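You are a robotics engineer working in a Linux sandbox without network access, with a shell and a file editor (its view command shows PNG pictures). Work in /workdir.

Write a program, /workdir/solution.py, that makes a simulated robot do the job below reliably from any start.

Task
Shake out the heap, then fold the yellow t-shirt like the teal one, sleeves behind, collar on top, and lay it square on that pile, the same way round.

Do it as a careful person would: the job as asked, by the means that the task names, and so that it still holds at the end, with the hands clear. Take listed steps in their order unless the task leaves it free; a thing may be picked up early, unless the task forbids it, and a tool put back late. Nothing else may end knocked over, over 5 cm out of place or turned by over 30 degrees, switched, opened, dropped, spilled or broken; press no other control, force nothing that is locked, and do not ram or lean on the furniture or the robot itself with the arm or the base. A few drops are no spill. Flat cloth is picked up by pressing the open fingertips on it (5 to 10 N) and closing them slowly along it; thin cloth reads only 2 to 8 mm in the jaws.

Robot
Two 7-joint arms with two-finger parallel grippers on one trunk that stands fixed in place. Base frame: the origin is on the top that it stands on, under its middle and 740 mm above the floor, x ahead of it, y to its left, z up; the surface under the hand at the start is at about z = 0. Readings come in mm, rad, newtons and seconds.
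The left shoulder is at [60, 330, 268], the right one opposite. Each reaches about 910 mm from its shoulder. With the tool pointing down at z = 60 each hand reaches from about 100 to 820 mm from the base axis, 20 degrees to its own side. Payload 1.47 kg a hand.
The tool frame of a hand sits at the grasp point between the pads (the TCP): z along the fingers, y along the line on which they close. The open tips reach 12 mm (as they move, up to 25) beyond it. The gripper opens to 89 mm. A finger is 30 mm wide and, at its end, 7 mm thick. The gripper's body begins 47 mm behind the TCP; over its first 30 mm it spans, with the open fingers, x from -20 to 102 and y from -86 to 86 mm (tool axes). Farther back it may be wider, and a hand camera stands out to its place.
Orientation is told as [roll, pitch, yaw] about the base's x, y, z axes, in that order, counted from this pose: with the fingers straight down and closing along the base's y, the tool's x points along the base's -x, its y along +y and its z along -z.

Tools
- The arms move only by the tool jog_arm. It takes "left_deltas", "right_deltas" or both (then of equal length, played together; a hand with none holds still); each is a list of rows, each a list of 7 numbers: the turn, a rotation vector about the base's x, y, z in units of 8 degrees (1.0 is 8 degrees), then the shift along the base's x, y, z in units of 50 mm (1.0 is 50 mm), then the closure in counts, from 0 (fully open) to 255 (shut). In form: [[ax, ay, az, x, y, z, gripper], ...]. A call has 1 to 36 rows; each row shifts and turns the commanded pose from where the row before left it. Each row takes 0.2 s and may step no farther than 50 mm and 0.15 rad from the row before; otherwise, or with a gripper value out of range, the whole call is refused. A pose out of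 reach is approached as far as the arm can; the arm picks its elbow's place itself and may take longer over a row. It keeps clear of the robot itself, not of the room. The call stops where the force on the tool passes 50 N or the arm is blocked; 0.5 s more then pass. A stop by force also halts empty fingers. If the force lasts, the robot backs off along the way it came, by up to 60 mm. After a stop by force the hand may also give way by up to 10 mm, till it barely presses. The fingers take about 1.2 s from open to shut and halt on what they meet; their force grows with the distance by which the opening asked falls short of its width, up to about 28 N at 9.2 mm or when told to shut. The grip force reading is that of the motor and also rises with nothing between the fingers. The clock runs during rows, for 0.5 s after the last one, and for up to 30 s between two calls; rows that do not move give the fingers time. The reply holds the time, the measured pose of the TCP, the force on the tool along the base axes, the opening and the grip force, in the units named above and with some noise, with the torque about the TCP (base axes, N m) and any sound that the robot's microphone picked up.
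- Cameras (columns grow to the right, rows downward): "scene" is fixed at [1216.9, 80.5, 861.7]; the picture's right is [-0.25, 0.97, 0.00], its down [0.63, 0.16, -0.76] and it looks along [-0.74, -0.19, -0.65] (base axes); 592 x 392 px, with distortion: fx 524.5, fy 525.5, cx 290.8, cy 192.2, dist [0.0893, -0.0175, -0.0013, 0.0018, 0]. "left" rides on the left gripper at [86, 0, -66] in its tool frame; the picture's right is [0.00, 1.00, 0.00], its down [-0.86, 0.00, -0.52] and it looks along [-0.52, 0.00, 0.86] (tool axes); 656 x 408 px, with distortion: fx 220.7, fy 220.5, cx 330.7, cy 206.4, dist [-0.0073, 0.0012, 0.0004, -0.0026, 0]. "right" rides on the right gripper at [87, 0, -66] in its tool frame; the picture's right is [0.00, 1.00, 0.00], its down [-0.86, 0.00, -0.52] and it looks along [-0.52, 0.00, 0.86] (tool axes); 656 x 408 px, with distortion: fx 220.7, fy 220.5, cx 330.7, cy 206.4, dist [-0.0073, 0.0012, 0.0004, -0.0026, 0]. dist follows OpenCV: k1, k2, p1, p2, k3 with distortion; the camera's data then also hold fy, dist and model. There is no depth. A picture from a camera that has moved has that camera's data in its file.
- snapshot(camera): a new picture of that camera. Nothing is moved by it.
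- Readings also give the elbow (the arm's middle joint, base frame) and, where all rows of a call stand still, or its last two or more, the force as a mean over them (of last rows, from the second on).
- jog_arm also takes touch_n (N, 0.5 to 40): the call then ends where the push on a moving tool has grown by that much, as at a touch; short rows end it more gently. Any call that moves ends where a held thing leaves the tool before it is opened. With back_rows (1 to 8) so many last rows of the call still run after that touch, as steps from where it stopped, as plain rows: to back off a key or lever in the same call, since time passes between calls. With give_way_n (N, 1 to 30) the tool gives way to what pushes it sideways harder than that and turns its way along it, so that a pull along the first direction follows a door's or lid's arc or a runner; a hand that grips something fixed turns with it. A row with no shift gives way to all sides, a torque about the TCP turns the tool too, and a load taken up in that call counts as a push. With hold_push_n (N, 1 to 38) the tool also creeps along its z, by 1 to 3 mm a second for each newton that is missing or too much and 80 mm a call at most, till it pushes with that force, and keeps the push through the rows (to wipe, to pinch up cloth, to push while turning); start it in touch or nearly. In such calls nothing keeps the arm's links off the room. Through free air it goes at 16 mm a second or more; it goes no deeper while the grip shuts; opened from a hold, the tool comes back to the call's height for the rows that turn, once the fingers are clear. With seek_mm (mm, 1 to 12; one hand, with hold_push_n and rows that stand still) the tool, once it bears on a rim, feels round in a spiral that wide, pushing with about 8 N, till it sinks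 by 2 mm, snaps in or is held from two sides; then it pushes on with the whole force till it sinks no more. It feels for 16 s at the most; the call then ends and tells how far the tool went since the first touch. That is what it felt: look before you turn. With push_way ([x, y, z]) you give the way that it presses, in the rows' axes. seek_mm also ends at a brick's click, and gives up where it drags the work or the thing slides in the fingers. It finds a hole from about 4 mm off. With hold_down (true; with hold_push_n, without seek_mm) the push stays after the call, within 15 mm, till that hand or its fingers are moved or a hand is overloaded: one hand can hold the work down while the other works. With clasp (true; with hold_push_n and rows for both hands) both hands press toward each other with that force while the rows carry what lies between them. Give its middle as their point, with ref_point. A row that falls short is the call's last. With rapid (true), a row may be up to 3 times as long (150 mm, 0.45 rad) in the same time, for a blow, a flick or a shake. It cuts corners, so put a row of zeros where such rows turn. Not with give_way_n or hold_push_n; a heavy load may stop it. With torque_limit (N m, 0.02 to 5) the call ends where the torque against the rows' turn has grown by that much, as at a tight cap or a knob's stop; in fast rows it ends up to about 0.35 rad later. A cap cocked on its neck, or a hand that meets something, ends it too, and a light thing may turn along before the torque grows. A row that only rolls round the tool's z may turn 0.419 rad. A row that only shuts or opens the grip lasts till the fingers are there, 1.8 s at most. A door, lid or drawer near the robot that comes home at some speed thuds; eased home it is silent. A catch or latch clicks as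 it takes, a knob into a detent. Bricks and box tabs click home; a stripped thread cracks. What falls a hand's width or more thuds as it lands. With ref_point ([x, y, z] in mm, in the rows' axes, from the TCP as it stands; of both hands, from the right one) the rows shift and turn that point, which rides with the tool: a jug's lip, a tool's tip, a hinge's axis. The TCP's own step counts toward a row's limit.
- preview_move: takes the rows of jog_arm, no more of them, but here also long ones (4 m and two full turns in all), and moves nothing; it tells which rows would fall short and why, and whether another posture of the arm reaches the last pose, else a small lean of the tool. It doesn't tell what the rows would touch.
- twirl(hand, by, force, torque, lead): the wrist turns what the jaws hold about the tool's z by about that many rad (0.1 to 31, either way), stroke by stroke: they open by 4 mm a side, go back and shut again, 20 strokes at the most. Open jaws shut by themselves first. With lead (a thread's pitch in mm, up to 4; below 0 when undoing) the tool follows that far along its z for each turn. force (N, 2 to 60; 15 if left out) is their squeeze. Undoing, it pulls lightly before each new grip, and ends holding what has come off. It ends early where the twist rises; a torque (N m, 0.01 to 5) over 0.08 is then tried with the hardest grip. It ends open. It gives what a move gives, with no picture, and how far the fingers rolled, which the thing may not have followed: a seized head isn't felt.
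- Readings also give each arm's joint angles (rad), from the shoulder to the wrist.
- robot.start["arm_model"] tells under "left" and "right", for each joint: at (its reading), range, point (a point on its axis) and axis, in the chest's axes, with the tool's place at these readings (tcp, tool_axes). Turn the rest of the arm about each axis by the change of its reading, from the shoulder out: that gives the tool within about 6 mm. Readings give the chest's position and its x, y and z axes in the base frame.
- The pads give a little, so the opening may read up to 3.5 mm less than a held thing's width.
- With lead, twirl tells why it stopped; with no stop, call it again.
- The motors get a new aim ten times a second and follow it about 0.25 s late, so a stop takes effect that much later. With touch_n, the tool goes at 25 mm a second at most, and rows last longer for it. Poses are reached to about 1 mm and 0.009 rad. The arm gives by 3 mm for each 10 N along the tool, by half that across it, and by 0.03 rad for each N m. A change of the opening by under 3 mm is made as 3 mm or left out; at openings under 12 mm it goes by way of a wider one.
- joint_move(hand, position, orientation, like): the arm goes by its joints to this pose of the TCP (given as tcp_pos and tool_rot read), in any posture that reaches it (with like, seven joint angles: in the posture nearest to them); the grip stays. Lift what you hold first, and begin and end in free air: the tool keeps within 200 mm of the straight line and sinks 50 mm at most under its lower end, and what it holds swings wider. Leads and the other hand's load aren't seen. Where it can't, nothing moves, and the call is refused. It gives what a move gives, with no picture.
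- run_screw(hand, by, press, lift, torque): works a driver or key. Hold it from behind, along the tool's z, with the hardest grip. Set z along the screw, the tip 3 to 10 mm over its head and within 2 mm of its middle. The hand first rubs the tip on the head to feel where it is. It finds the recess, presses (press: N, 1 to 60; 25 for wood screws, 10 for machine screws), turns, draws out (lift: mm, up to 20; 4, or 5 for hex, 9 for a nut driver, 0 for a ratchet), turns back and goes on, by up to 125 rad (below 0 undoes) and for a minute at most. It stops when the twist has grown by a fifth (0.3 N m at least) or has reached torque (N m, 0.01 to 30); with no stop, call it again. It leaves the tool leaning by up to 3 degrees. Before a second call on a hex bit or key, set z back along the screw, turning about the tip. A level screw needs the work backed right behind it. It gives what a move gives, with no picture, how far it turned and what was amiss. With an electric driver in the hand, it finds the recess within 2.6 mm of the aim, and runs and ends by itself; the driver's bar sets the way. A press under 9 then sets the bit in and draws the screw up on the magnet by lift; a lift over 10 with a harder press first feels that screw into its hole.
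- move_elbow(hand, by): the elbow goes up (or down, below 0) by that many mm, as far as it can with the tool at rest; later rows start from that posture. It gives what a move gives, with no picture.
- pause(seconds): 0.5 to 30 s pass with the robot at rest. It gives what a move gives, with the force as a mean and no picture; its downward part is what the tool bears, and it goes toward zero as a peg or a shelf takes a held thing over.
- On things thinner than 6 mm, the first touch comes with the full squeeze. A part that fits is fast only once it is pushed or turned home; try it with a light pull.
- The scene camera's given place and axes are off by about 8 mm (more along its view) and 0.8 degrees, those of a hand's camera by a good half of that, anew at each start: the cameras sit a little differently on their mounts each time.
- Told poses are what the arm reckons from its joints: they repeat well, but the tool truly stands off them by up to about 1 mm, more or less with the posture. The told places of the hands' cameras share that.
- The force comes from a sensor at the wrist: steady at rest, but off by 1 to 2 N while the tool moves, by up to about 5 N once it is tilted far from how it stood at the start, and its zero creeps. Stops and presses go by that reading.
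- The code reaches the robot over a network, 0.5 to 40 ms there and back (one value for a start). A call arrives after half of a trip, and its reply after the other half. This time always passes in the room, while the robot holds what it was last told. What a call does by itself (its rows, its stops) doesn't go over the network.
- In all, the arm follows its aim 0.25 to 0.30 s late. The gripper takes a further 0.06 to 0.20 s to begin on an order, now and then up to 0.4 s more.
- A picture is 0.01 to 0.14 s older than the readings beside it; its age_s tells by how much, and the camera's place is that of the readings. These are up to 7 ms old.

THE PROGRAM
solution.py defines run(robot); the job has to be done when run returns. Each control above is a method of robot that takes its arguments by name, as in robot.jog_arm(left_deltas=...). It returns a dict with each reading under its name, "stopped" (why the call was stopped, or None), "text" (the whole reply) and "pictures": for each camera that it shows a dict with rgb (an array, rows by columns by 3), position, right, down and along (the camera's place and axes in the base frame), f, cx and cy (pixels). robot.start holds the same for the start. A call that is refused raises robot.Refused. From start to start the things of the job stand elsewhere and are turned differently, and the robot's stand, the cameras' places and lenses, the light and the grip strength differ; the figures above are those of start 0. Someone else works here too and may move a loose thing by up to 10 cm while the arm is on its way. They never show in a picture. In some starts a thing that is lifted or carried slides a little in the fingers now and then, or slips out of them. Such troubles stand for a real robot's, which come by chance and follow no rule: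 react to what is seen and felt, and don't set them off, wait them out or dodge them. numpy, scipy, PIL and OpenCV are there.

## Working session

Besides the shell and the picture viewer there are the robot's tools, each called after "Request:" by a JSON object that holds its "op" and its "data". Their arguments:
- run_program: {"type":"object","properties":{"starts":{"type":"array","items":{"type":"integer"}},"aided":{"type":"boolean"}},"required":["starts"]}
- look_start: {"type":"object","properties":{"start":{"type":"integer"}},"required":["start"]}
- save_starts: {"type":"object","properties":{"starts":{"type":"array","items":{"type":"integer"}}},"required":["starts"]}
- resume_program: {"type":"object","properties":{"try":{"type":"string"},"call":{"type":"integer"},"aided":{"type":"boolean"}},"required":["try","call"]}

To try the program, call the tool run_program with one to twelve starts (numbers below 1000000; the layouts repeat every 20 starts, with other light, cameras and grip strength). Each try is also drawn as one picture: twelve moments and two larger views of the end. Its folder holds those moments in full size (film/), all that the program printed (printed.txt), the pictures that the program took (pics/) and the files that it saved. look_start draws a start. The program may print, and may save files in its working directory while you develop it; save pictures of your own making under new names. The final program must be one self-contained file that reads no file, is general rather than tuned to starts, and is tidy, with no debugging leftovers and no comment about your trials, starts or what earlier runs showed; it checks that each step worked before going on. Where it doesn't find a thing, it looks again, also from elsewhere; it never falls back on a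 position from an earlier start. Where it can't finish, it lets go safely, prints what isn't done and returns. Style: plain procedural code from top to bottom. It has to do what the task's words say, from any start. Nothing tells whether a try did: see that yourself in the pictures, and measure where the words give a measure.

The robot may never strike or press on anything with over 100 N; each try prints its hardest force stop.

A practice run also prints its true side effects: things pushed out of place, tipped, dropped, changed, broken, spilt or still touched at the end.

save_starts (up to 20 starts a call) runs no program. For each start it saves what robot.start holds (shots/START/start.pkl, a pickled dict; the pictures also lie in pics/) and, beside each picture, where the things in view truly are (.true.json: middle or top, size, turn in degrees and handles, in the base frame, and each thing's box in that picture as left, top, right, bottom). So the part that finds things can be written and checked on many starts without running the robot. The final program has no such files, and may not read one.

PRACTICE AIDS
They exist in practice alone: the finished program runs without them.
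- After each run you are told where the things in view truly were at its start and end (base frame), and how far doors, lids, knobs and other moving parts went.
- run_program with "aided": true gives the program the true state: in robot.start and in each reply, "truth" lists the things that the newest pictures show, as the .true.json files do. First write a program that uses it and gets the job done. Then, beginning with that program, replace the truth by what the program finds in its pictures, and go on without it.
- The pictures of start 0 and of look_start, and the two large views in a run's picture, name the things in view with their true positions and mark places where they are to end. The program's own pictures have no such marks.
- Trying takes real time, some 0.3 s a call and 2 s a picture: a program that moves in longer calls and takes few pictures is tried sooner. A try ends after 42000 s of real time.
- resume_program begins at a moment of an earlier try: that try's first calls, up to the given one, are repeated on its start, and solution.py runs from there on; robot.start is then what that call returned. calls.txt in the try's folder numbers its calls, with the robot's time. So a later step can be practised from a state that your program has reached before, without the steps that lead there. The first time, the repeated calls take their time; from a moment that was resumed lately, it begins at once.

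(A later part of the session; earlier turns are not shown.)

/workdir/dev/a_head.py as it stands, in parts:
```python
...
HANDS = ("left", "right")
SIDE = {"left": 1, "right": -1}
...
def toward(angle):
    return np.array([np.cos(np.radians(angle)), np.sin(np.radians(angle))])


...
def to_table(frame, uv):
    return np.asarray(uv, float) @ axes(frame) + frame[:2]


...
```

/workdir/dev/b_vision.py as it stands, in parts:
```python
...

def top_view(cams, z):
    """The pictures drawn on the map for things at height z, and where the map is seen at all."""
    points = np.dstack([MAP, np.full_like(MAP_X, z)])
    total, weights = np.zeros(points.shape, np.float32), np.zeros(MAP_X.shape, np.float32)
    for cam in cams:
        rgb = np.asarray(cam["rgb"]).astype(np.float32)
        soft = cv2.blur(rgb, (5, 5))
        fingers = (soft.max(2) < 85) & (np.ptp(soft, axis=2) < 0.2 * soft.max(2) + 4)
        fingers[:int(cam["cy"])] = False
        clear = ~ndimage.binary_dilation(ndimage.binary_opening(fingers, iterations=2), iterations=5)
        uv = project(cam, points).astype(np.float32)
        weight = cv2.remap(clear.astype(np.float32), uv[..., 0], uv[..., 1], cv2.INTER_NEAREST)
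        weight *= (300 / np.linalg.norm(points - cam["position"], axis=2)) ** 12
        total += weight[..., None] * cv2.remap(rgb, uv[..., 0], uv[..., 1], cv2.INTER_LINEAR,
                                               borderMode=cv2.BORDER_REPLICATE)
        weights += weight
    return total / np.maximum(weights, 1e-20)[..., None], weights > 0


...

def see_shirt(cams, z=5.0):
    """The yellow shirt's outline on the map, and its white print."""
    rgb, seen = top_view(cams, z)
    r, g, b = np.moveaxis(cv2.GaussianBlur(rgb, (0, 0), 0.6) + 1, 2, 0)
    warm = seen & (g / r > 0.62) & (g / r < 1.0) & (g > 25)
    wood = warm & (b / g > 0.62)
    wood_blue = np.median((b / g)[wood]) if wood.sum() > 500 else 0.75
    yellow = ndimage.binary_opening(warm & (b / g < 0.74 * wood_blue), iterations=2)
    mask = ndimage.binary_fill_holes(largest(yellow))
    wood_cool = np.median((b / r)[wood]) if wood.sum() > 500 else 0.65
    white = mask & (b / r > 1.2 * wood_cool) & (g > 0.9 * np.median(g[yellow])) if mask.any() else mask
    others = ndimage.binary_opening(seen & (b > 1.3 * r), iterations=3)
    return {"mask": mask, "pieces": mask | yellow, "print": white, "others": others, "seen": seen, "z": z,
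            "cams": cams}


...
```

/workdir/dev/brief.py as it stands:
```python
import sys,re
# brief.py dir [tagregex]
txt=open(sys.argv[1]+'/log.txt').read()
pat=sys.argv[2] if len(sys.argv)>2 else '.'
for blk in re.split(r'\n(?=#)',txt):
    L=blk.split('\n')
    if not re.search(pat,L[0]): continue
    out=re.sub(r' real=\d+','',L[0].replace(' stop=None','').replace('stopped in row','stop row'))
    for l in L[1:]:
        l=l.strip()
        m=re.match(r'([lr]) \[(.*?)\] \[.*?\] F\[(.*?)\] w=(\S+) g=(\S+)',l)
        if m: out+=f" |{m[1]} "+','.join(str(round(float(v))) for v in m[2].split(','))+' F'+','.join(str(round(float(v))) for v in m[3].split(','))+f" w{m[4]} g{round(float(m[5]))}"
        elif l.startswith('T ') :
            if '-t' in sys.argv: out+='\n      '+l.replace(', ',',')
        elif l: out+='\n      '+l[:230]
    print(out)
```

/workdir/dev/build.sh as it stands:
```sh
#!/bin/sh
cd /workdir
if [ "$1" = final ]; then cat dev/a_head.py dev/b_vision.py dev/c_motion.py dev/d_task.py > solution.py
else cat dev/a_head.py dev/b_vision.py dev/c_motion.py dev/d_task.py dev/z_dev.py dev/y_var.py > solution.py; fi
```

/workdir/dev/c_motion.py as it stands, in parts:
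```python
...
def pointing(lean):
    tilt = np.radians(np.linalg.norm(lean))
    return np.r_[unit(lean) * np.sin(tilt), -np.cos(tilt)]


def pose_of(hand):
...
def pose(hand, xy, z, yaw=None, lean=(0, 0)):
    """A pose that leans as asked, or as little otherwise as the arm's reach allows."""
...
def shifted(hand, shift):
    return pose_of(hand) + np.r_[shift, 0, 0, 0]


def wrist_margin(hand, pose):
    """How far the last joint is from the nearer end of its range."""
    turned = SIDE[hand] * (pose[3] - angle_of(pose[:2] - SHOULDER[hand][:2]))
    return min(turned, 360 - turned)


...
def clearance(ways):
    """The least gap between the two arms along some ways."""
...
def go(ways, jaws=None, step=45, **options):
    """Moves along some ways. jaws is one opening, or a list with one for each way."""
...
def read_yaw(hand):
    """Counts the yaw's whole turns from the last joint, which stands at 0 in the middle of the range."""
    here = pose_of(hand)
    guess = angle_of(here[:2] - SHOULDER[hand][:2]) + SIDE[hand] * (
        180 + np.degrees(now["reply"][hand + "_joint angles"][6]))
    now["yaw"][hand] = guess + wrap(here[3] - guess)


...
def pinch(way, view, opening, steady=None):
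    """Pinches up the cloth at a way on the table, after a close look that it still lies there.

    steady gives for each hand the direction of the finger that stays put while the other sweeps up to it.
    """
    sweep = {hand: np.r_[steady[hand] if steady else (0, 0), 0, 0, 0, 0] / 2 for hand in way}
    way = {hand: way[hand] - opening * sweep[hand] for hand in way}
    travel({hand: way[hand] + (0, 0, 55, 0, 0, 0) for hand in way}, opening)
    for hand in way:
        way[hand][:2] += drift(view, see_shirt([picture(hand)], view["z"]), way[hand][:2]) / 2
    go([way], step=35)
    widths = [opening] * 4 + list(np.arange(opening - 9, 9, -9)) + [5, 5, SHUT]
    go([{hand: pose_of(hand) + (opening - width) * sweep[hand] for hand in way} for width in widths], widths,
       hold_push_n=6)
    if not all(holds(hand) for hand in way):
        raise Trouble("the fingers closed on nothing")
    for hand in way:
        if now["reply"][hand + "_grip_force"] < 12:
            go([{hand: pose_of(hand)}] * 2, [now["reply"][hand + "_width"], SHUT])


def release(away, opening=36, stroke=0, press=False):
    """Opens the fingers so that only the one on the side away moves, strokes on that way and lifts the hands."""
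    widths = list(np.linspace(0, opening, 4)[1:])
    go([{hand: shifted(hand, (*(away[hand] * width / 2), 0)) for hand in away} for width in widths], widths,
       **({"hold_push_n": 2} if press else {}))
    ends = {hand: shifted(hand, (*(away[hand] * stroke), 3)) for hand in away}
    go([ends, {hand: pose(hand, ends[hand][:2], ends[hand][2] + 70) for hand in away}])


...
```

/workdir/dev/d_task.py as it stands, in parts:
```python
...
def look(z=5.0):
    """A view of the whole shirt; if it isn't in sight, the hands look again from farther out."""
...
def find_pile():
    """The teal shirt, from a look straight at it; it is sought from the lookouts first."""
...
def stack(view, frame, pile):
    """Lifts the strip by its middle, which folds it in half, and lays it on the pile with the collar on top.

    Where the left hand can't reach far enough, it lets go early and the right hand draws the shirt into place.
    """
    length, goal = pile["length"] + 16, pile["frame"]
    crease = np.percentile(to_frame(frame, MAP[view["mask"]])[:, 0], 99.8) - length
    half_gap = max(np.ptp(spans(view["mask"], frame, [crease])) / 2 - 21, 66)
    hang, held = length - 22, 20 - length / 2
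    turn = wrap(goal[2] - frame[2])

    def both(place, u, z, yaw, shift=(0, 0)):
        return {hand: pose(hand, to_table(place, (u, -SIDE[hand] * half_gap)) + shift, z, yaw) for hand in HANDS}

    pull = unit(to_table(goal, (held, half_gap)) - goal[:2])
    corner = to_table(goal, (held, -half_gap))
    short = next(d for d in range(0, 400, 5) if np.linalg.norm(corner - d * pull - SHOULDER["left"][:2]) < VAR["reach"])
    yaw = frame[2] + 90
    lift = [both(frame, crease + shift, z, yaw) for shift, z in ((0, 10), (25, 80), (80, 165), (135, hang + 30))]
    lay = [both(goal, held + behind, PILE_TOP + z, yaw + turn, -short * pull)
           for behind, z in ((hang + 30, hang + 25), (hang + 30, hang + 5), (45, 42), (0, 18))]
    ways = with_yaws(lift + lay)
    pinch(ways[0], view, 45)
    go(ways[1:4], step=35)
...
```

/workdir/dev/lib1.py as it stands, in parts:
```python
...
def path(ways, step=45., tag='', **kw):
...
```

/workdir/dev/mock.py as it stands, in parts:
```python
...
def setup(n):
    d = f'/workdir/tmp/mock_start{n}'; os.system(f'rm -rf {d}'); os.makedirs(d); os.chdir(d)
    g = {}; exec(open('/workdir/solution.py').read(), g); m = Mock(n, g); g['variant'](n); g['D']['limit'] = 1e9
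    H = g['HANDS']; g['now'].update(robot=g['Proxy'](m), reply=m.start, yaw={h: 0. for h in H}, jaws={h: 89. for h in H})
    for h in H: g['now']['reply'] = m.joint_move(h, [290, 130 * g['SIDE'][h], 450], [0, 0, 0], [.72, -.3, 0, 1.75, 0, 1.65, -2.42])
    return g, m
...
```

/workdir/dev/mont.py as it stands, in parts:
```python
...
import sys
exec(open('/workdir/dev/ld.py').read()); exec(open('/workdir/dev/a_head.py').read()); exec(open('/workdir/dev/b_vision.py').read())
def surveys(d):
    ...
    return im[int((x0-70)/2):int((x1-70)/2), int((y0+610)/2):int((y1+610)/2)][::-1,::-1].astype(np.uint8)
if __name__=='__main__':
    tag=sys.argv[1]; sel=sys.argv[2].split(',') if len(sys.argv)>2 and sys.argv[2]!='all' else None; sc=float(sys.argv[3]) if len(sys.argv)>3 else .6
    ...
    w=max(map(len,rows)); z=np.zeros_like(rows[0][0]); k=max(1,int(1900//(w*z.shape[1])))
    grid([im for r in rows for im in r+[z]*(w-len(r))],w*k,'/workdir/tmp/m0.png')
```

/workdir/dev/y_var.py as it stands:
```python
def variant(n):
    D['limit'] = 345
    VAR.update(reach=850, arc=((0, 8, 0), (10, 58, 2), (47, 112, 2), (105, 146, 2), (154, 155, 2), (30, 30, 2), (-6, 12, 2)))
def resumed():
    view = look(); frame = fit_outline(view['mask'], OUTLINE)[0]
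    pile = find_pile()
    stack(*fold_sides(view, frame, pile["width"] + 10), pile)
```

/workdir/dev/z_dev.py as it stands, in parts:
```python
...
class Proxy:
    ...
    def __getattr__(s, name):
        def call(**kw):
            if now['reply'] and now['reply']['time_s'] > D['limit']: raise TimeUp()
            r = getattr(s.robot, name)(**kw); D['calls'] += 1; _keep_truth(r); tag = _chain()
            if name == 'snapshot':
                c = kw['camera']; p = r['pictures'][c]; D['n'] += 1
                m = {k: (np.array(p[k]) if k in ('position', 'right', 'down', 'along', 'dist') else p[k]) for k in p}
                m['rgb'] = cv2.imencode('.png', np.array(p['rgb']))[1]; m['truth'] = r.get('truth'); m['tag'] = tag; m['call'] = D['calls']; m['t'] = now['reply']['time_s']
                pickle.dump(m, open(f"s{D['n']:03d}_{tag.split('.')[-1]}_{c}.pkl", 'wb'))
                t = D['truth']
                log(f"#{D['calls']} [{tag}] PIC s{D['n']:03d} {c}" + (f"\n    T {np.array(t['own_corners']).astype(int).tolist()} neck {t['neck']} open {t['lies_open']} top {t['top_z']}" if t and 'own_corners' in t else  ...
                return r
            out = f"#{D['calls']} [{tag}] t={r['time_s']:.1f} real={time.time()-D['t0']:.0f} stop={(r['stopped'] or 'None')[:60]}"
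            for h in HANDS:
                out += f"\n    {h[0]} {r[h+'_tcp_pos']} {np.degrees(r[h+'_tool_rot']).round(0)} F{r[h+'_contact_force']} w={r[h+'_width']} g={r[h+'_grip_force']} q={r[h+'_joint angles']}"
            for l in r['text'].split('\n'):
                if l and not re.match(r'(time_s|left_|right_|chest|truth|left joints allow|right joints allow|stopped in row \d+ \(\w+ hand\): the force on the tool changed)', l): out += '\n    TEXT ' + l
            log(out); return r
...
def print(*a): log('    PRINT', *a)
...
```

```bash
cd /workdir; cat > tmp/dbg.py <<'E'
import sys; sys.path.insert(0,'/workdir/dev')
import mock, numpy as np, json, itertools
g,m=mock.setup(8); globals().update({k:g[k] for k in g if k not in('m','g','print')})
np.set_printoptions(suppress=True,precision=0,linewidth=200)
def wy(ways):
    for w in ways: print('  ',w)
    for halves in itertools.product(range(-1, 2), repeat=2):
        extra = {hand: np.array([0, 0, 0, 180 * n, 0, 0]) for hand, n in zip(ways[0], halves)}
        turned = [{hand: way[hand] + extra[hand] for hand in way} for way in ways]
        print(halves, {h: round(min(wrist_margin(h, way[h]) for way in turned)) for h in HANDS}, [round(clearance([w])) for w in turned])
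    raise SystemExit
g['with_yaws']=wy
F = np.array([655, 15, 182.]); pile = find_pile();sq = np.array([(-1, -1), (1, -1), (1, 1), (-1, 1.)])
m.shape = to_table(F, sq * (215, 90) + (215, 0)); stack(look(), F, pile)
E
python3 tmp/dbg.py
```

```text
   {'left': array([448.,  78.,  10., 272.,   0.,   0.]), 'right': array([453., -62.,  10., 272.,   0.,   0.])}
   {'left': array([423.,  77.,  80., 272.,   0.,   0.]), 'right': array([428., -63.,  80., 272.,   0.,   0.])}
   {'left': array([368.,  75., 165., 272.,   0.,   0.]), 'right': array([373., -65., 165., 272.,   0.,   0.])}
   {'left': array([313.,  73., 235., 272.,   0.,   0.]), 'right': array([318., -67., 235., 272.,   0.,   0.])}
   {'left': array([ 376., -422.,  272.,  293.,   14.,  -32.]), 'right': array([ 430., -551.,  272.,  293.,    0.,    0.])}
   {'left': array([ 376., -422.,  252.,  293.,   13.,  -30.]), 'right': array([ 430., -551.,  252.,  293.,    0.,    0.])}
   {'left': array([ 550., -347.,   84.,  293.,   19.,  -27.]), 'right': array([ 605., -476.,   84.,  293.,    0.,    0.])}
   {'left': array([ 592., -330.,   60.,  293.,   23.,  -28.]), 'right': array([ 647., -459.,   60.,  293.,    0.,    0.])}
(-1, -1) {'left': 125, 'right': -144} [-21, -21, -21, -21, 45, 41, 40, 46]
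(-1, 0) {'left': 125, 'right': -324} [-36, -36, -36, -36, 2, -2, -2, 4]
(-1, 1) {'left': 125, 'right': -504} [-21, -21, -21, -21, 45, 41, 40, 46]
(0, -1) {'left': 0, 'right': -144} [24, 24, 24, 24, 92, 89, 91, 94]
(0, 0) {'left': 0, 'right': -324} [-21, -21, -21, -21, 45, 42, 41, 46]
(0, 1) {'left': 0, 'right': -504} [24, 24, 24, 24, 92, 89, 91, 94]
(1, -1) {'left': -180, 'right': -144} [-21, -21, -21, -21, 45, 41, 40, 46]
(1, 0) {'left': -180, 'right': -324} [-36, -36, -36, -36, 2, -2, -2, 4]
(1, 1) {'left': -180, 'right': -504} [-21, -21, -21, -21, 45, 41, 40, 46]
```

```bash
cd /workdir; python3 - <<'E'
import re
p='dev/c_motion.py'; s=open(p).read()
s=s.replace('''def release(away, opening=36, stroke=0, press=False):''','''def release(away, opening=36, stroke=0):''')
s=s.replace('''for width in widths], widths,
       **({"hold_push_n": 2} if press else {}))
    ends''','''for width in widths], widths)
    ends''')
s=s.replace('''    go([ends, {hand: pose(hand, ends[hand][:2], ends[hand][2] + 70) for hand in away}])''','''    clear = {hand: ends[hand][:3] - 70 * pointing(ends[hand][4:]) for hand in away}
    go([ends, {hand: pose(hand, clear[hand][:2], clear[hand][2], lean=ends[hand][4:]) for hand in away}])''')
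open(p,'w').write(s)
p='dev/d_task.py'; s=open(p).read()
s=s.replace('''/ 2 - 21, 66)''','''/ 2 - 17, 74)''')
s=s.replace('''        return {hand: pose(hand, to_table(place, (u, -SIDE[hand] * half_gap)) + shift, z, yaw) for hand in HANDS}
''','''        return {hand: pose(hand, to_table(place, (u, -SIDE[hand] * half_gap)) + shift, z, yaw,
                           lean * toward(place[2] + 90)) for hand, lean in (("left", 15), ("right", -3))}
''')
s=s.replace('''corner = to_table(goal, (held, -half_gap))''','''corner = to_table(goal, (held - 33, -half_gap))''')
open(p,'w').write(s)
E
sed -i 's/reach=850/reach=862/' dev/y_var.py; sh dev/build.sh; for n in 8 1 3 10 17 9 6; do echo == $n; python3 dev/mock.py $n f; done
```

```text
== 8
side 14.6 s
side 16.6 s
stack 25.3 s
== 1
side 14.4 s
side 16.6 s
stack 24.3 s
== 3
side 14.8 s
side 16.6 s
  REACH stack.release left (18, 2, array([ 654., -220.,  141.]), array([  21.,  -28., -106.]), array([ 0.8 ,  1.45, -1.23,  0.28,  1.57,  1.17,  1.84]))
  REACH stack.travel left (93, 13, array([400.,  -0., 324.]), array([  -0.,    0., -101.]), array([ 0.93,  0.94, -1.33,  0.28,  1.1 ,  2.34,  1.98]))
  REACH find_pile_done.survey.travel left (161, 10, array([334.,  78., 400.]), array([  0.,   0., 104.]), array([ 0.87,  0.78, -0.64,  0.28,  0.46,  2.28, -0.7 ]))
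stack 33.1 s
== 10
side 14.6 s
side 16.6 s
stack 24.9 s
== 17
side 14.8 s
side 16.6 s
stack 29.5 s
== 9
side 14.6 s
side 16.6 s
  REACH stack.release left (13, 0, array([ 618., -305.,   83.]), array([  24.,  -24., -122.]), array([0.7 , 1.29, 0.3 , 0.66, 0.03, 0.69, 1.78]))
stack 32.3 s
== 6
side 14.8 s
side 16.6 s
stack 32.9 s
```

```bash
cd /workdir; python3 - <<'E'
p='dev/c_motion.py'; s=open(p).read()
s=s.replace('''    return pose_of(hand) + np.r_[shift, 0, 0, 0]
''','''    here = pose_of(hand)
    return pose(hand, here[:2] + shift[:2], here[2] + shift[2], here[3], here[4:])
''')
s=s.replace('''    ends = {hand: shifted(hand, (*(away[hand] * stroke), 3)) for hand in away}
    clear = {hand: ends[hand][:3] - 70 * pointing(ends[hand][4:]) for hand in away}
    go([ends, {hand: pose(hand, clear[hand][:2], clear[hand][2], lean=ends[hand][4:]) for hand in away}])''','''    go([{hand: shifted(hand, np.r_[away[hand] * stroke, 3] - back * pointing(pose_of(hand)[4:])) for hand in away}
        for back in (0, 70)])''')
open(p,'w').write(s)
E
sed -i 's/reach=862/reach=855/' dev/y_var.py; sh dev/build.sh; for n in 8 3 9 ; do echo == $n; python3 dev/mock.py $n f; done
```

```text
== 8
side 14.6 s
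side 16.6 s
stack 29.5 s
== 3
side 14.8 s
side 16.6 s
stack 33.1 s
== 9
side 14.6 s
side 16.6 s
stack 32.3 s
```

Request:
{"op": "resume_program", "data": {"try": "009_start8", "call": 110, "aided": true}}

```text
start 8: the program ran to its end; ended at 283 s after 76 calls; force stops 0; side effects: none; picture: runs/012_start8/film.png
truly, at the start (base frame, mm): small yellow t-shirt middle [553.0, -1.0, 32.0], its own corners (two of the hem, then the upper outer ends) [[474.0, -6.0, 1.0], [546.0, 3.0, 1.0], [602.0, -99.0, 1.0], [498.0, 76.0, 1.0]], the middle of its top edge [637.0, -23.0, 5.0], 21% lying open; folded small teal t-shirt middle [549.0, -434.0, 31.0], turned 113.0 degrees; folded small red t-shirt middle [542.0, -442.0, 10.0], turned 110.0 degrees
truly, at the end (base frame, mm): small yellow t-shirt middle [555.0, -427.0, 55.0], its own corners (two of the hem, then the upper outer ends) [[443.0, -401.0, 49.0], [515.0, -513.0, 43.0], [484.0, -433.0, 57.0], [508.0, -436.0, 46.0]], the middle of its top edge [446.0, -474.0, 44.0], 32% lying open; folded small teal t-shirt middle [549.0, -434.0, 31.0], turned 113.0 degrees; folded small red t-shirt middle [542.0, -442.0, 10.0], turned 110.0 degrees
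```

```bash
cd /workdir; ls runs/012_start8 | head -100; python3 dev/brief.py runs/012_start8 | cut -c1-260 | head -120
```

```text
calls.txt
film
film.png
log.txt
pics
printed.txt
s001_survey_left.pkl
s002_survey_right.pkl
s003_survey_left.pkl
s004_survey_right.pkl
s005_find_pile_right.pkl
s006_pinch_left.pkl
s007_pinch_right.pkl
s008_tuck_side_scene.pkl
s009_tuck_side_left.pkl
s010_tuck_side_right.pkl
s011_tuck_side_scene.pkl
s012_tuck_side_left.pkl
s013_tuck_side_right.pkl
s014_survey_left.pkl
s015_survey_right.pkl
s016_pinch_left.pkl
s017_pinch_right.pkl
s018_tuck_side_scene.pkl
s019_tuck_side_left.pkl
s020_tuck_side_right.pkl
s021_tuck_side_scene.pkl
s022_tuck_side_left.pkl
s023_tuck_side_right.pkl
s024_survey_left.pkl
s025_survey_right.pkl
s026_pinch_left.pkl
s027_pinch_right.pkl
s028_stack_scene.pkl
s029_stack_left.pkl
s030_stack_right.pkl
s031_stack_scene.pkl
s032_stack_left.pkl
s033_stack_right.pkl
s034_stack_scene.pkl
s035_stack_left.pkl
s036_stack_right.pkl
s037_stack_scene.pkl
s038_stack_left.pkl
s039_stack_right.pkl
s040_survey_left.pkl
s041_survey_right.pkl
s042_find_pile_done_right.pkl
solution.py
VAR {'reach': 855, 'arc': ((0, 8, 0), (10, 58, 2), (47, 112, 2), (105, 146, 2), (154, 155, 2), (30, 30, 2), (-6, 12, 2))}
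#1 [look.survey.travel] t=196.3 |l 290,130,450 F0,0,0 w88.8 g0 |r 290,-129,451 F0,0,1 w88.8 g0
#2 [look.survey] PIC s001 left
#3 [look.survey] PIC s002 right
      RET fit_outline [[640.8, 28.1, 181.6], 0.943]
#4 [find_pile.survey.travel] t=197.5 |l 290,129,451 F1,0,0 w88.8 g0 |r 290,-131,451 F0,0,0 w88.8 g0
#5 [find_pile.survey] PIC s003 left
#6 [find_pile.survey] PIC s004 right
      RET see_pile {'frame': [550.3, -428.9, -157.5], 'length': 207.102, 'width': 180.82}
#7 [find_pile.travel] t=199.3 |l 290,130,451 F0,0,0 w88.8 g0 |r 510,-429,323 F0,0,1 w88.8 g0
#8 [find_pile] PIC s005 right
      RET see_pile {'frame': [553.2, -435.9, -156.6], 'length': 208.894, 'width': 174.944}
      RET along_edge [640.6, 32.5, 183.4]
      CALL tuck_side [[640.6, 32.5, 183.4], -1, 92.472]
#9 [tuck_side.pinch.travel] t=203.1 |l 616,123,87 F0,0,0 w44.9 g0 |r 269,103,88 F0,0,0 w44.9 g0
#10 [fold_sides.tuck_side.pinch] PIC s006 left
      RET drift [2.0, 0.0]
#11 [fold_sides.tuck_side.pinch] PIC s007 right
      RET drift [2.0, 0.0]
#12 [fold_sides.tuck_side.pinch] t=205.4 |l 617,125,32 F0,0,0 w44.9 g0 |r 268,104,31 F0,0,1 w44.9 g0
#13 [fold_sides.tuck_side.pinch] t=208.1 |l 620,103,28 F0,1,5 w4.4 g15 |r 270,84,28 F0,1,4 w4.4 g15
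#14 [fold_sides.tuck_side] t=211.1 |l 627,-51,174 F0,0,0 w4.0 g25 |r 275,-76,175 F0,0,1 w4.0 g25
#15 [fold_sides.tuck_side] PIC s008 scene
#16 [fold_sides.tuck_side] PIC s009 left
#17 [fold_sides.tuck_side] PIC s010 right
#18 [fold_sides.tuck_side] t=214.1 |l 619,107,36 F0,0,1 w4.0 g24 |r 268,87,36 F-1,0,1 w4.0 g25
#19 [fold_sides.tuck_side] PIC s011 scene
#20 [fold_sides.tuck_side] PIC s012 left
#21 [fold_sides.tuck_side] PIC s013 right
#22 [fold_sides.tuck_side.release] t=215.4 |l 618,125,35 F0,0,0 w36.0 g0 |r 266,106,37 F-1,0,0 w36.0 g0
#23 [fold_sides.tuck_side.release] t=216.6 |l 616,141,108 F0,0,-1 w36.0 g0 |r 265,120,109 F-1,0,0 w36.0 g0
#24 [look.survey.travel] t=220.2 |l 290,129,451 F0,0,0 w88.8 g0 |r 290,-130,451 F-1,0,0 w88.8 g0
#25 [fold_sides.look.survey] PIC s014 left
#26 [fold_sides.look.survey] PIC s015 right
      RET along_edge [639.7, 48.9, 185.7]
      CALL tuck_side [[639.7, 48.9, 185.7], 1, 92.472]
#27 [tuck_side.pinch.travel] t=224.8 |l 264,-82,88 F0,0,0 w44.9 g0 |r 618,-47,88 F0,0,0 w44.5 g0
#28 [fold_sides.tuck_side.pinch] PIC s016 left
      RET drift [-6.0, 0.0]
#29 [fold_sides.tuck_side.pinch] PIC s017 right
      RET drift [-6.0, 0.0]
#30 [fold_sides.tuck_side.pinch] t=226.4 |l 260,-82,32 F0,0,0 w44.9 g0 |r 615,-46,32 F0,0,1 w44.5 g0
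#31 [fold_sides.tuck_side.pinch] t=228.9 |l 259,-63,27 F0,-1,7 w5.2 g4 |r 615,-24,28 F-1,-2,7 w4.0 g17
#32 [fold_sides.tuck_side.pinch] t=230.7 |l 259,-63,27 F0,0,2 w3.6 g26 |r 615,-24,28 F0,-1,6 w3.6 g25
#33 [fold_sides.tuck_side] t=233.1 |l 242,97,175 F0,0,0 w3.6 g25 |r 599,127,174 F-1,0,0 w3.6 g25
#34 [fold_sides.tuck_side] PIC s018 scene
#35 [fold_sides.tuck_side] PIC s019 left
#36 [fold_sides.tuck_side] PIC s020 right
#37 [fold_sides.tuck_side] t=235.6 |l 259,-66,36 F0,1,0 w3.6 g25 |r 618,-29,37 F-1,0,1 w3.6 g25
#38 [fold_sides.tuck_side] PIC s021 scene
#39 [fold_sides.tuck_side] PIC s022 left
#40 [fold_sides.tuck_side] PIC s023 right
#41 [fold_sides.tuck_side.release] t=237.4 |l 262,-84,37 F0,0,0 w35.6 g0 |r 620,-47,38 F-1,0,0 w36.0 g0
#42 [fold_sides.tuck_side.release] t=239.4 |l 263,-99,108 F0,0,0 w35.6 g0 |r 622,-62,110 F-1,0,0 w36.0 g0
#43 [look.survey.travel] t=243.0 |l 289,130,450 F0,0,0 w88.4 g0 |r 289,-130,450 F-1,0,0 w88.8 g0
#44 [fold_sides.look.survey] PIC s024 left
#45 [fold_sides.look.survey] PIC s025 right
      RET along_edge [640.2, 43.7, 185.1]
      CALL stack [[640.2, 43.7, 185.1], {'frame': [553.2, -435.9, -156.6], 'length': 208.894, 'width': 174.944}]
#46 [stack.pinch.travel] t=246.8 |l 434,108,88 F0,0,0 w45.6 g0 |r 449,-51,89 F0,0,1 w44.9 g0
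#47 [stack.pinch] PIC s026 left
      RET drift [2.0, -4.0]
#48 [stack.pinch] PIC s027 right
      RET drift [0.0, 0.0]
#49 [stack.pinch] t=248.4 |l 433,105,33 F0,0,0 w45.6 g0 |r 446,-51,34 F-1,0,0 w44.9 g0
#50 [stack.pinch] t=257.0 |l 435,103,30 F1,0,5 w6.4 g12 |r 447,-50,29 F0,1,5 w6.4 g12
#51 [stack] t=260.2 |l 296,97,252 F0,0,-1 w6.0 g12 |r 312,-65,253 F-1,0,0 w6.4 g12
#52 [stack] PIC s028 scene
#53 [stack] PIC s029 left
#54 [stack] PIC s030 right
#55 [stack] t=264.6 |l 374,-405,291 F1,0,-1 w6.0 g12 |r 441,-558,295 F-1,0,0 w6.4 g12
#56 [stack] PIC s031 scene
#57 [stack] PIC s032 left
#58 [stack] PIC s033 right
#59 [stack] t=268.6 |l 585,-314,79 F1,0,0 w6.0 g12 |r 655,-466,84 F-1,0,0 w6.4 g13
#60 [stack] PIC s034 scene
#61 [stack] PIC s035 left
#62 [stack] PIC s036 right
#63 [stack.release] t=270.0 |l 601,-306,78 F1,0,-1 w36.0 g0 |r 655,-466,84 F-1,0,0 w6.4 g12
#64 [stack.release] t=271.3 |l 591,-264,137 F1,0,0 w36.0 g0 |r 655,-466,84 F-1,0,0 w6.4 g12
#65 [stack.travel] t=272.8 |l 400,-1,324 F0,0,-1 w36.0 g0 |r 655,-465,84 F-1,0,0 w6.4 g12
#66 [stack] t=273.6 |l 400,0,325 F0,0,0 w36.0 g0 |r 669,-469,87 F-1,0,0 w6.4 g12
#67 [stack] PIC s037 scene
#68 [stack] PIC s038 left
#69 [stack] PIC s039 right
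#70 [stack.release] t=275.6 |l 400,0,325 F0,0,0 w36.0 g0 |r 685,-462,86 F-1,0,0 w35.6 g0
#71 [stack.release] t=276.8 |l 400,0,325 F1,0,0 w36.0 g0 |r 697,-456,159 F-1,0,1 w35.6 g0
#72 [find_pile_done.survey.travel] t=280.8 |l 291,130,449 F0,0,-1 w88.4 g0 |r 292,-129,450 F0,0,1 w88.8 g0
#73 [stack.find_pile_done.survey] PIC s040 left
#74 [stack.find_pile_done.survey] PIC s041 right
#75 [stack.find_pile_done.travel] t=283.0 |l 291,130,449 F0,0,-1 w88.4 g0 |r 512,-436,325 F-1,0,1 w88.8 g0
#76 [stack.find_pile_done] PIC s042 right
```

View /workdir/runs/012_start8/film.png

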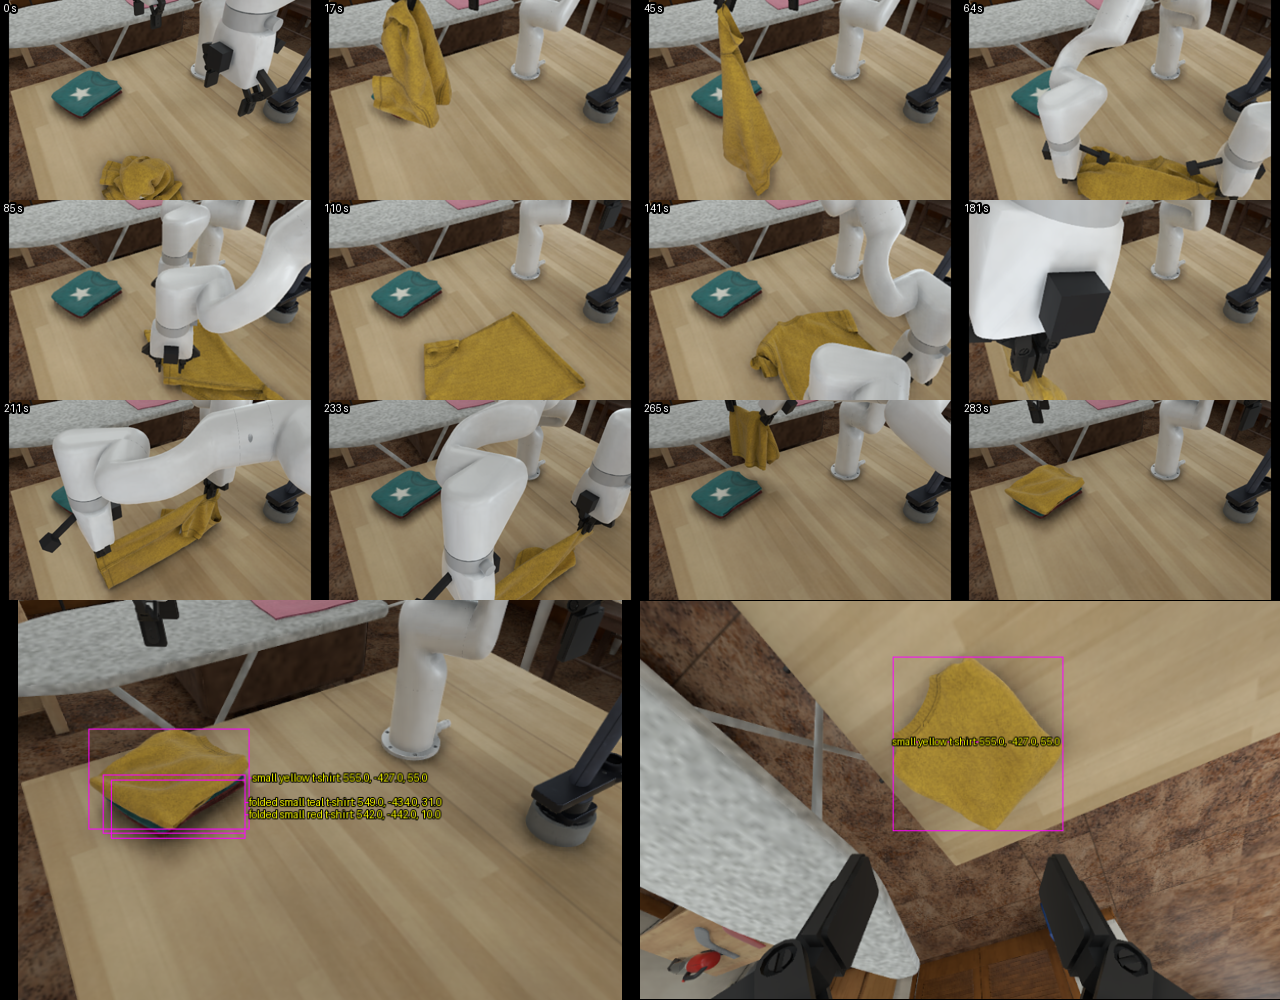

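```bash
cd /workdir; cat dev/ld.py dev/pics.py dev/mont.py; cat > dev/tv.py <<'E'
"""tv.py RUN z1:n1,n2 z2:n3 ... -> top views side by side (robot at the bottom), with a 50 mm grid and the true pile"""
import sys, glob, pickle, numpy as np, cv2
g={}; exec(open('/workdir/dev/a_head.py').read()+open('/workdir/dev/b_vision.py').read(), g)
def load(run,n):
    f=glob.glob(f'/workdir/runs/{run}/s{n:03d}_*.pkl')[0]; m=pickle.load(open(f,'rb')); m['rgb']=cv2.imdecode(m['rgb'],1); return m
def tile(run,z,ns,half=260,scale=1.6,centre=None):
    cams=[load(run,n) for n in ns]; v=g['see_shirt'](cams,z)
    c=g['MAP'][v['mask']].mean(0) if centre is None else np.array(centre)
    X,Y=np.meshgrid(c[0]+np.arange(half,-half,-2/scale),c[1]+np.arange(half,-half,-2/scale),indexing='ij')
    old=g['MAP'],g['MAP_X']; g['MAP']=np.stack([X,Y],-1); g['MAP_X']=X
    rgb,_=g['top_view'](cams,z); g['MAP'],g['MAP_X']=old
    im=np.clip(rgb*1.15,0,255).astype(np.uint8)[...,::-1].copy()
    px=lambda p:np.round((np.array([c[1]+half,c[0]+half])-np.asarray(p)[...,::-1])*scale/2).astype(np.int32)
    for x in range(100,800,50):
        for y in range(-600,600,50): cv2.circle(im,tuple(int(a) for a in px(np.array([x,y]))),1,(0,0,0),-1)
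    for t in cams[-1].get('truth') or []:
        if 'teal' in t['name']:
            F=np.r_[t['centre'][:2],t['yaw']+90]; sq=np.array([(-1,-1),(1,-1),(1,1),(-1,1.)])*(114.5,94.5)
            cv2.polylines(im,[px(g['to_table'](F,sq))],True,(255,0,255),1)
        if 'yellow' in t['name']:
            for p in t['own_corners']+[t['neck']]: cv2.circle(im,tuple(int(a) for a in px(np.array(p[:2]))),3,(0,0,255),1)
    cv2.putText(im,f'{run} {ns} c={c.round()}',(4,14),0,.45,(255,255,255),1)
    return im
def sheet(ims,cols,path='/workdir/tmp/m0.png'):
    h=max(i.shape[0] for i in ims); w=max(i.shape[1] for i in ims)
    ims=[cv2.copyMakeBorder(i,0,h-i.shape[0],0,w-i.shape[1],0) for i in ims]; ims+=[ims[0]*0]*(-len(ims)%cols)
    cv2.imwrite(path,np.vstack([np.hstack(ims[i:i+cols]) for i in range(0,len(ims),cols)]))
if __name__=='__main__':
    sheet([tile(sys.argv[1],float(a.split(':')[0]),[int(n) for n in a.split(':')[1].split(',')]) for a in sys.argv[2:]],3)
E
python3 dev/tv.py 012_start8 5:1,2 5:14,15 10:24,25 55:40,41 55:42 40:5
```

```text
import pickle, glob, numpy as np, cv2, sys, re
from scipy import ndimage
def load(f):
    d = pickle.load(open(f, 'rb')); 
    if d['rgb'].ndim < 3: d['rgb'] = cv2.imdecode(d['rgb'], cv2.IMREAD_UNCHANGED)
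    return d
def ytruth(c):
    for t in c.get('truth') or []:
        if 'yellow' in t['name']: return t
def runs(tag): return sorted(glob.glob(f'/workdir/runs/{tag}_*'), key=lambda d: int(re.search(r'start(\d+)', d)[1]))
def grid(ims, n, out, scale=1.):
    h = max(i.shape[0] for i in ims); w = max(i.shape[1] for i in ims)
    ims = [np.pad(i, ((0, h - i.shape[0] + 2), (0, w - i.shape[1] + 2), (0, 0))) for i in ims]
    ims += [np.zeros_like(ims[0])] * (-len(ims) % n)
    m = np.vstack([np.hstack(ims[i:i + n]) for i in range(0, len(ims), n)])
    if scale != 1: m = cv2.resize(m, None, fx=scale, fy=scale, interpolation=cv2.INTER_AREA if scale < 1 else cv2.INTER_CUBIC)
    cv2.imwrite(out, m[..., ::-1])
def label(im, s, y=14):
    im = np.ascontiguousarray(im); cv2.putText(im, s, (3, y), 0, .45, (0, 0, 0), 3); cv2.putText(im, s, (3, y), 0, .45, (255, 255, 255), 1); return im
# pics.py ncols scale run:regex_or_numbers ...
exec(open('/workdir/dev/ld.py').read())
ims=[]
for a in sys.argv[3:]:
    d,k=a.split(':'); d=glob.glob(f"/workdir/runs/{d.replace('_','_start')}")[0]
    fs=[glob.glob(f'{d}/s{int(n):03d}_*.pkl')[0] for n in k.split(',')] if k[0].isdigit() else [f for f in sorted(glob.glob(d+'/s*.pkl')) if re.search(k,load(f)['tag']+'_'+f.split('_')[-1][:-4])]
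    for f in fs:
        im=np.array(load(f)['rgb']); s=float(sys.argv[2]); im=cv2.resize(im,(int(656*s),int(408*s)),interpolation=cv2.INTER_AREA)
        ims.append(label(im,d.split('start')[-1]+' '+f.split('/')[-1][:-4]))
grid(ims,int(sys.argv[1]),'/workdir/tmp/m1.png')
# mont.py TAG [starts comma] [scale] [first:last]: top views of every survey, one row a start
import sys
exec(open('/workdir/dev/ld.py').read()); exec(open('/workdir/dev/a_head.py').read()); exec(open('/workdir/dev/b_vision.py').read())
def surveys(d):
    fs=sorted(glob.glob(d+'/s*.pkl')); out=[]
    for a,b in zip(fs,fs[1:]):
        if a.endswith('survey_left.pkl') and b.endswith('survey_right.pkl'): out.append((a,b))
    return out
def crop(im,x0=130,x1=730,y0=-290,y1=320):
    return im[int((x0-70)/2):int((x1-70)/2), int((y0+610)/2):int((y1+610)/2)][::-1,::-1].astype(np.uint8)
if __name__=='__main__':
    tag=sys.argv[1]; sel=sys.argv[2].split(',') if len(sys.argv)>2 and sys.argv[2]!='all' else None; sc=float(sys.argv[3]) if len(sys.argv)>3 else .6
    a,b=[int(v) if v else None for v in (sys.argv[4] if len(sys.argv)>4 else '2:').split(':')]
    rows=[]
    for d in runs(tag):
        n=d.split('start')[-1]
        if sel and n not in sel: continue
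        row=[]
        for fs in surveys(d)[a:b]:
            cams=[load(f) for f in fs]; im=crop(top_view(cams,5.)[0]); im=cv2.resize(im,None,fx=sc,fy=sc,interpolation=cv2.INTER_AREA if sc<1 else cv2.INTER_CUBIC)
            t=ytruth(cams[0]) or ytruth(cams[1]) or {}
            row.append(label(im,f"{n} s{fs[0].split('/s')[-1][:3]} t{cams[0].get('t',0):.0f} {t.get('lies_open','')}"))
        rows.append(row)
    w=max(map(len,rows)); z=np.zeros_like(rows[0][0]); k=max(1,int(1900//(w*z.shape[1])))
    grid([im for r in rows for im in r+[z]*(w-len(r))],w*k,'/workdir/tmp/m0.png')
```

View /workdir/tmp/m0.png

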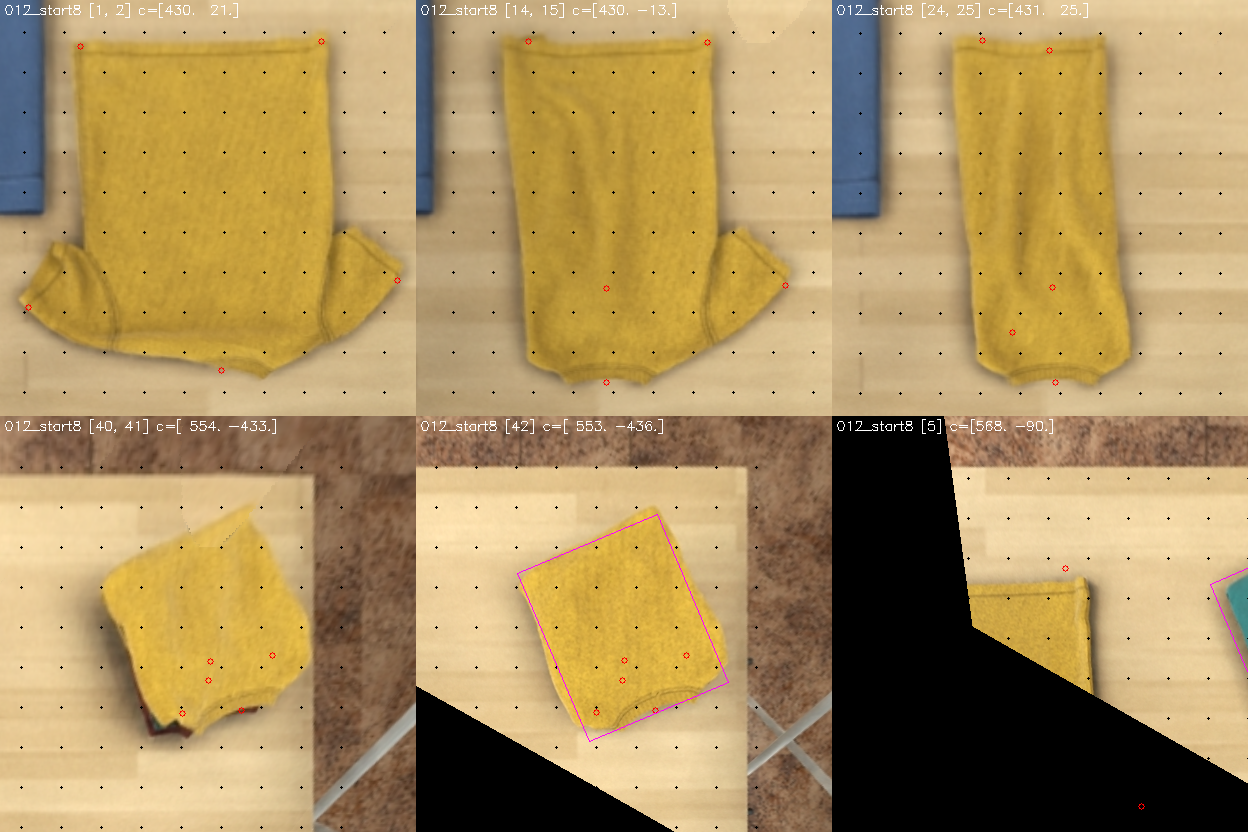

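```bash
cd /workdir; grep -E "^#(1|24|43|72|75) " runs/012_start8/log.txt; grep -A1 -E "PIC s0(01|14|24|40|42|28|31|34|37)" runs/012_start8/log.txt | grep " T "; python3 dev/pics.py 4 0.72 012_8:8,10,11,13,18,19,28,29,31,33,34,36,35,37,39,41; ls runs/012_start8/film
```

```text
#1 [look.survey.travel] t=196.3 real=1996 stop=None
#24 [look.survey.travel] t=220.2 real=2197 stop=None
#43 [look.survey.travel] t=243.0 real=2429 stop=None
#72 [find_pile_done.survey.travel] t=280.8 real=2943 stop=None
#75 [stack.find_pile_done.travel] t=283.0 real=2947 stop=None
    T [[632, 180, 5], [638, -121, 6], [340, -216, 1], [306, 245, 16]] neck [227.0, 4.0, 2.0] open 0.93 top 26.0
    T [[638, 107, 2], [637, -117, 5], [334, -215, 1], [330, 9, 1]] neck [212.0, 9.0, 2.0] open 0.74 top 24.0
    T [[641, 97, 2], [629, 13, 3], [276, 59, 6], [333, 10, 1]] neck [214.0, 6.0, 2.0] open 0.54 top 26.0
    T [[304, 89, 37], [319, -38, 52], [288, 47, 78], [327, 36, 84]] neck [270.0, 14.0, 22.0] open 0.12 top 250.0
    T [[395, -425, 84], [441, -529, 94], [389, -455, 120], [433, -460, 132]] neck [359.0, -498.0, 74.0] open 0.11 top 298.0
    T [[442, -397, 50], [502, -512, 43], [473, -429, 54], [501, -435, 46]] neck [435.0, -468.0, 40.0] open 0.3 top 90.0
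    T [[444, -401, 49], [515, -512, 44], [485, -433, 57], [508, -436, 46]] neck [446.0, -474.0, 44.0] open 0.31 top 82.0
    T [[443, -401, 49], [515, -513, 43], [484, -433, 57], [508, -436, 46]] neck [446.0, -474.0, 44.0] open 0.32 top 76.0
    T [[443, -401, 49], [515, -513, 43], [484, -433, 57], [508, -436, 46]] neck [446.0, -474.0, 44.0] open 0.32 top 76.0
00_0s.png
01_17s.png
02_45s.png
03_64s.png
04_85s.png
05_110s.png
06_141s.png
07_181s.png
08_211s.png
09_233s.png
10_265s.png
11_283s.png
```

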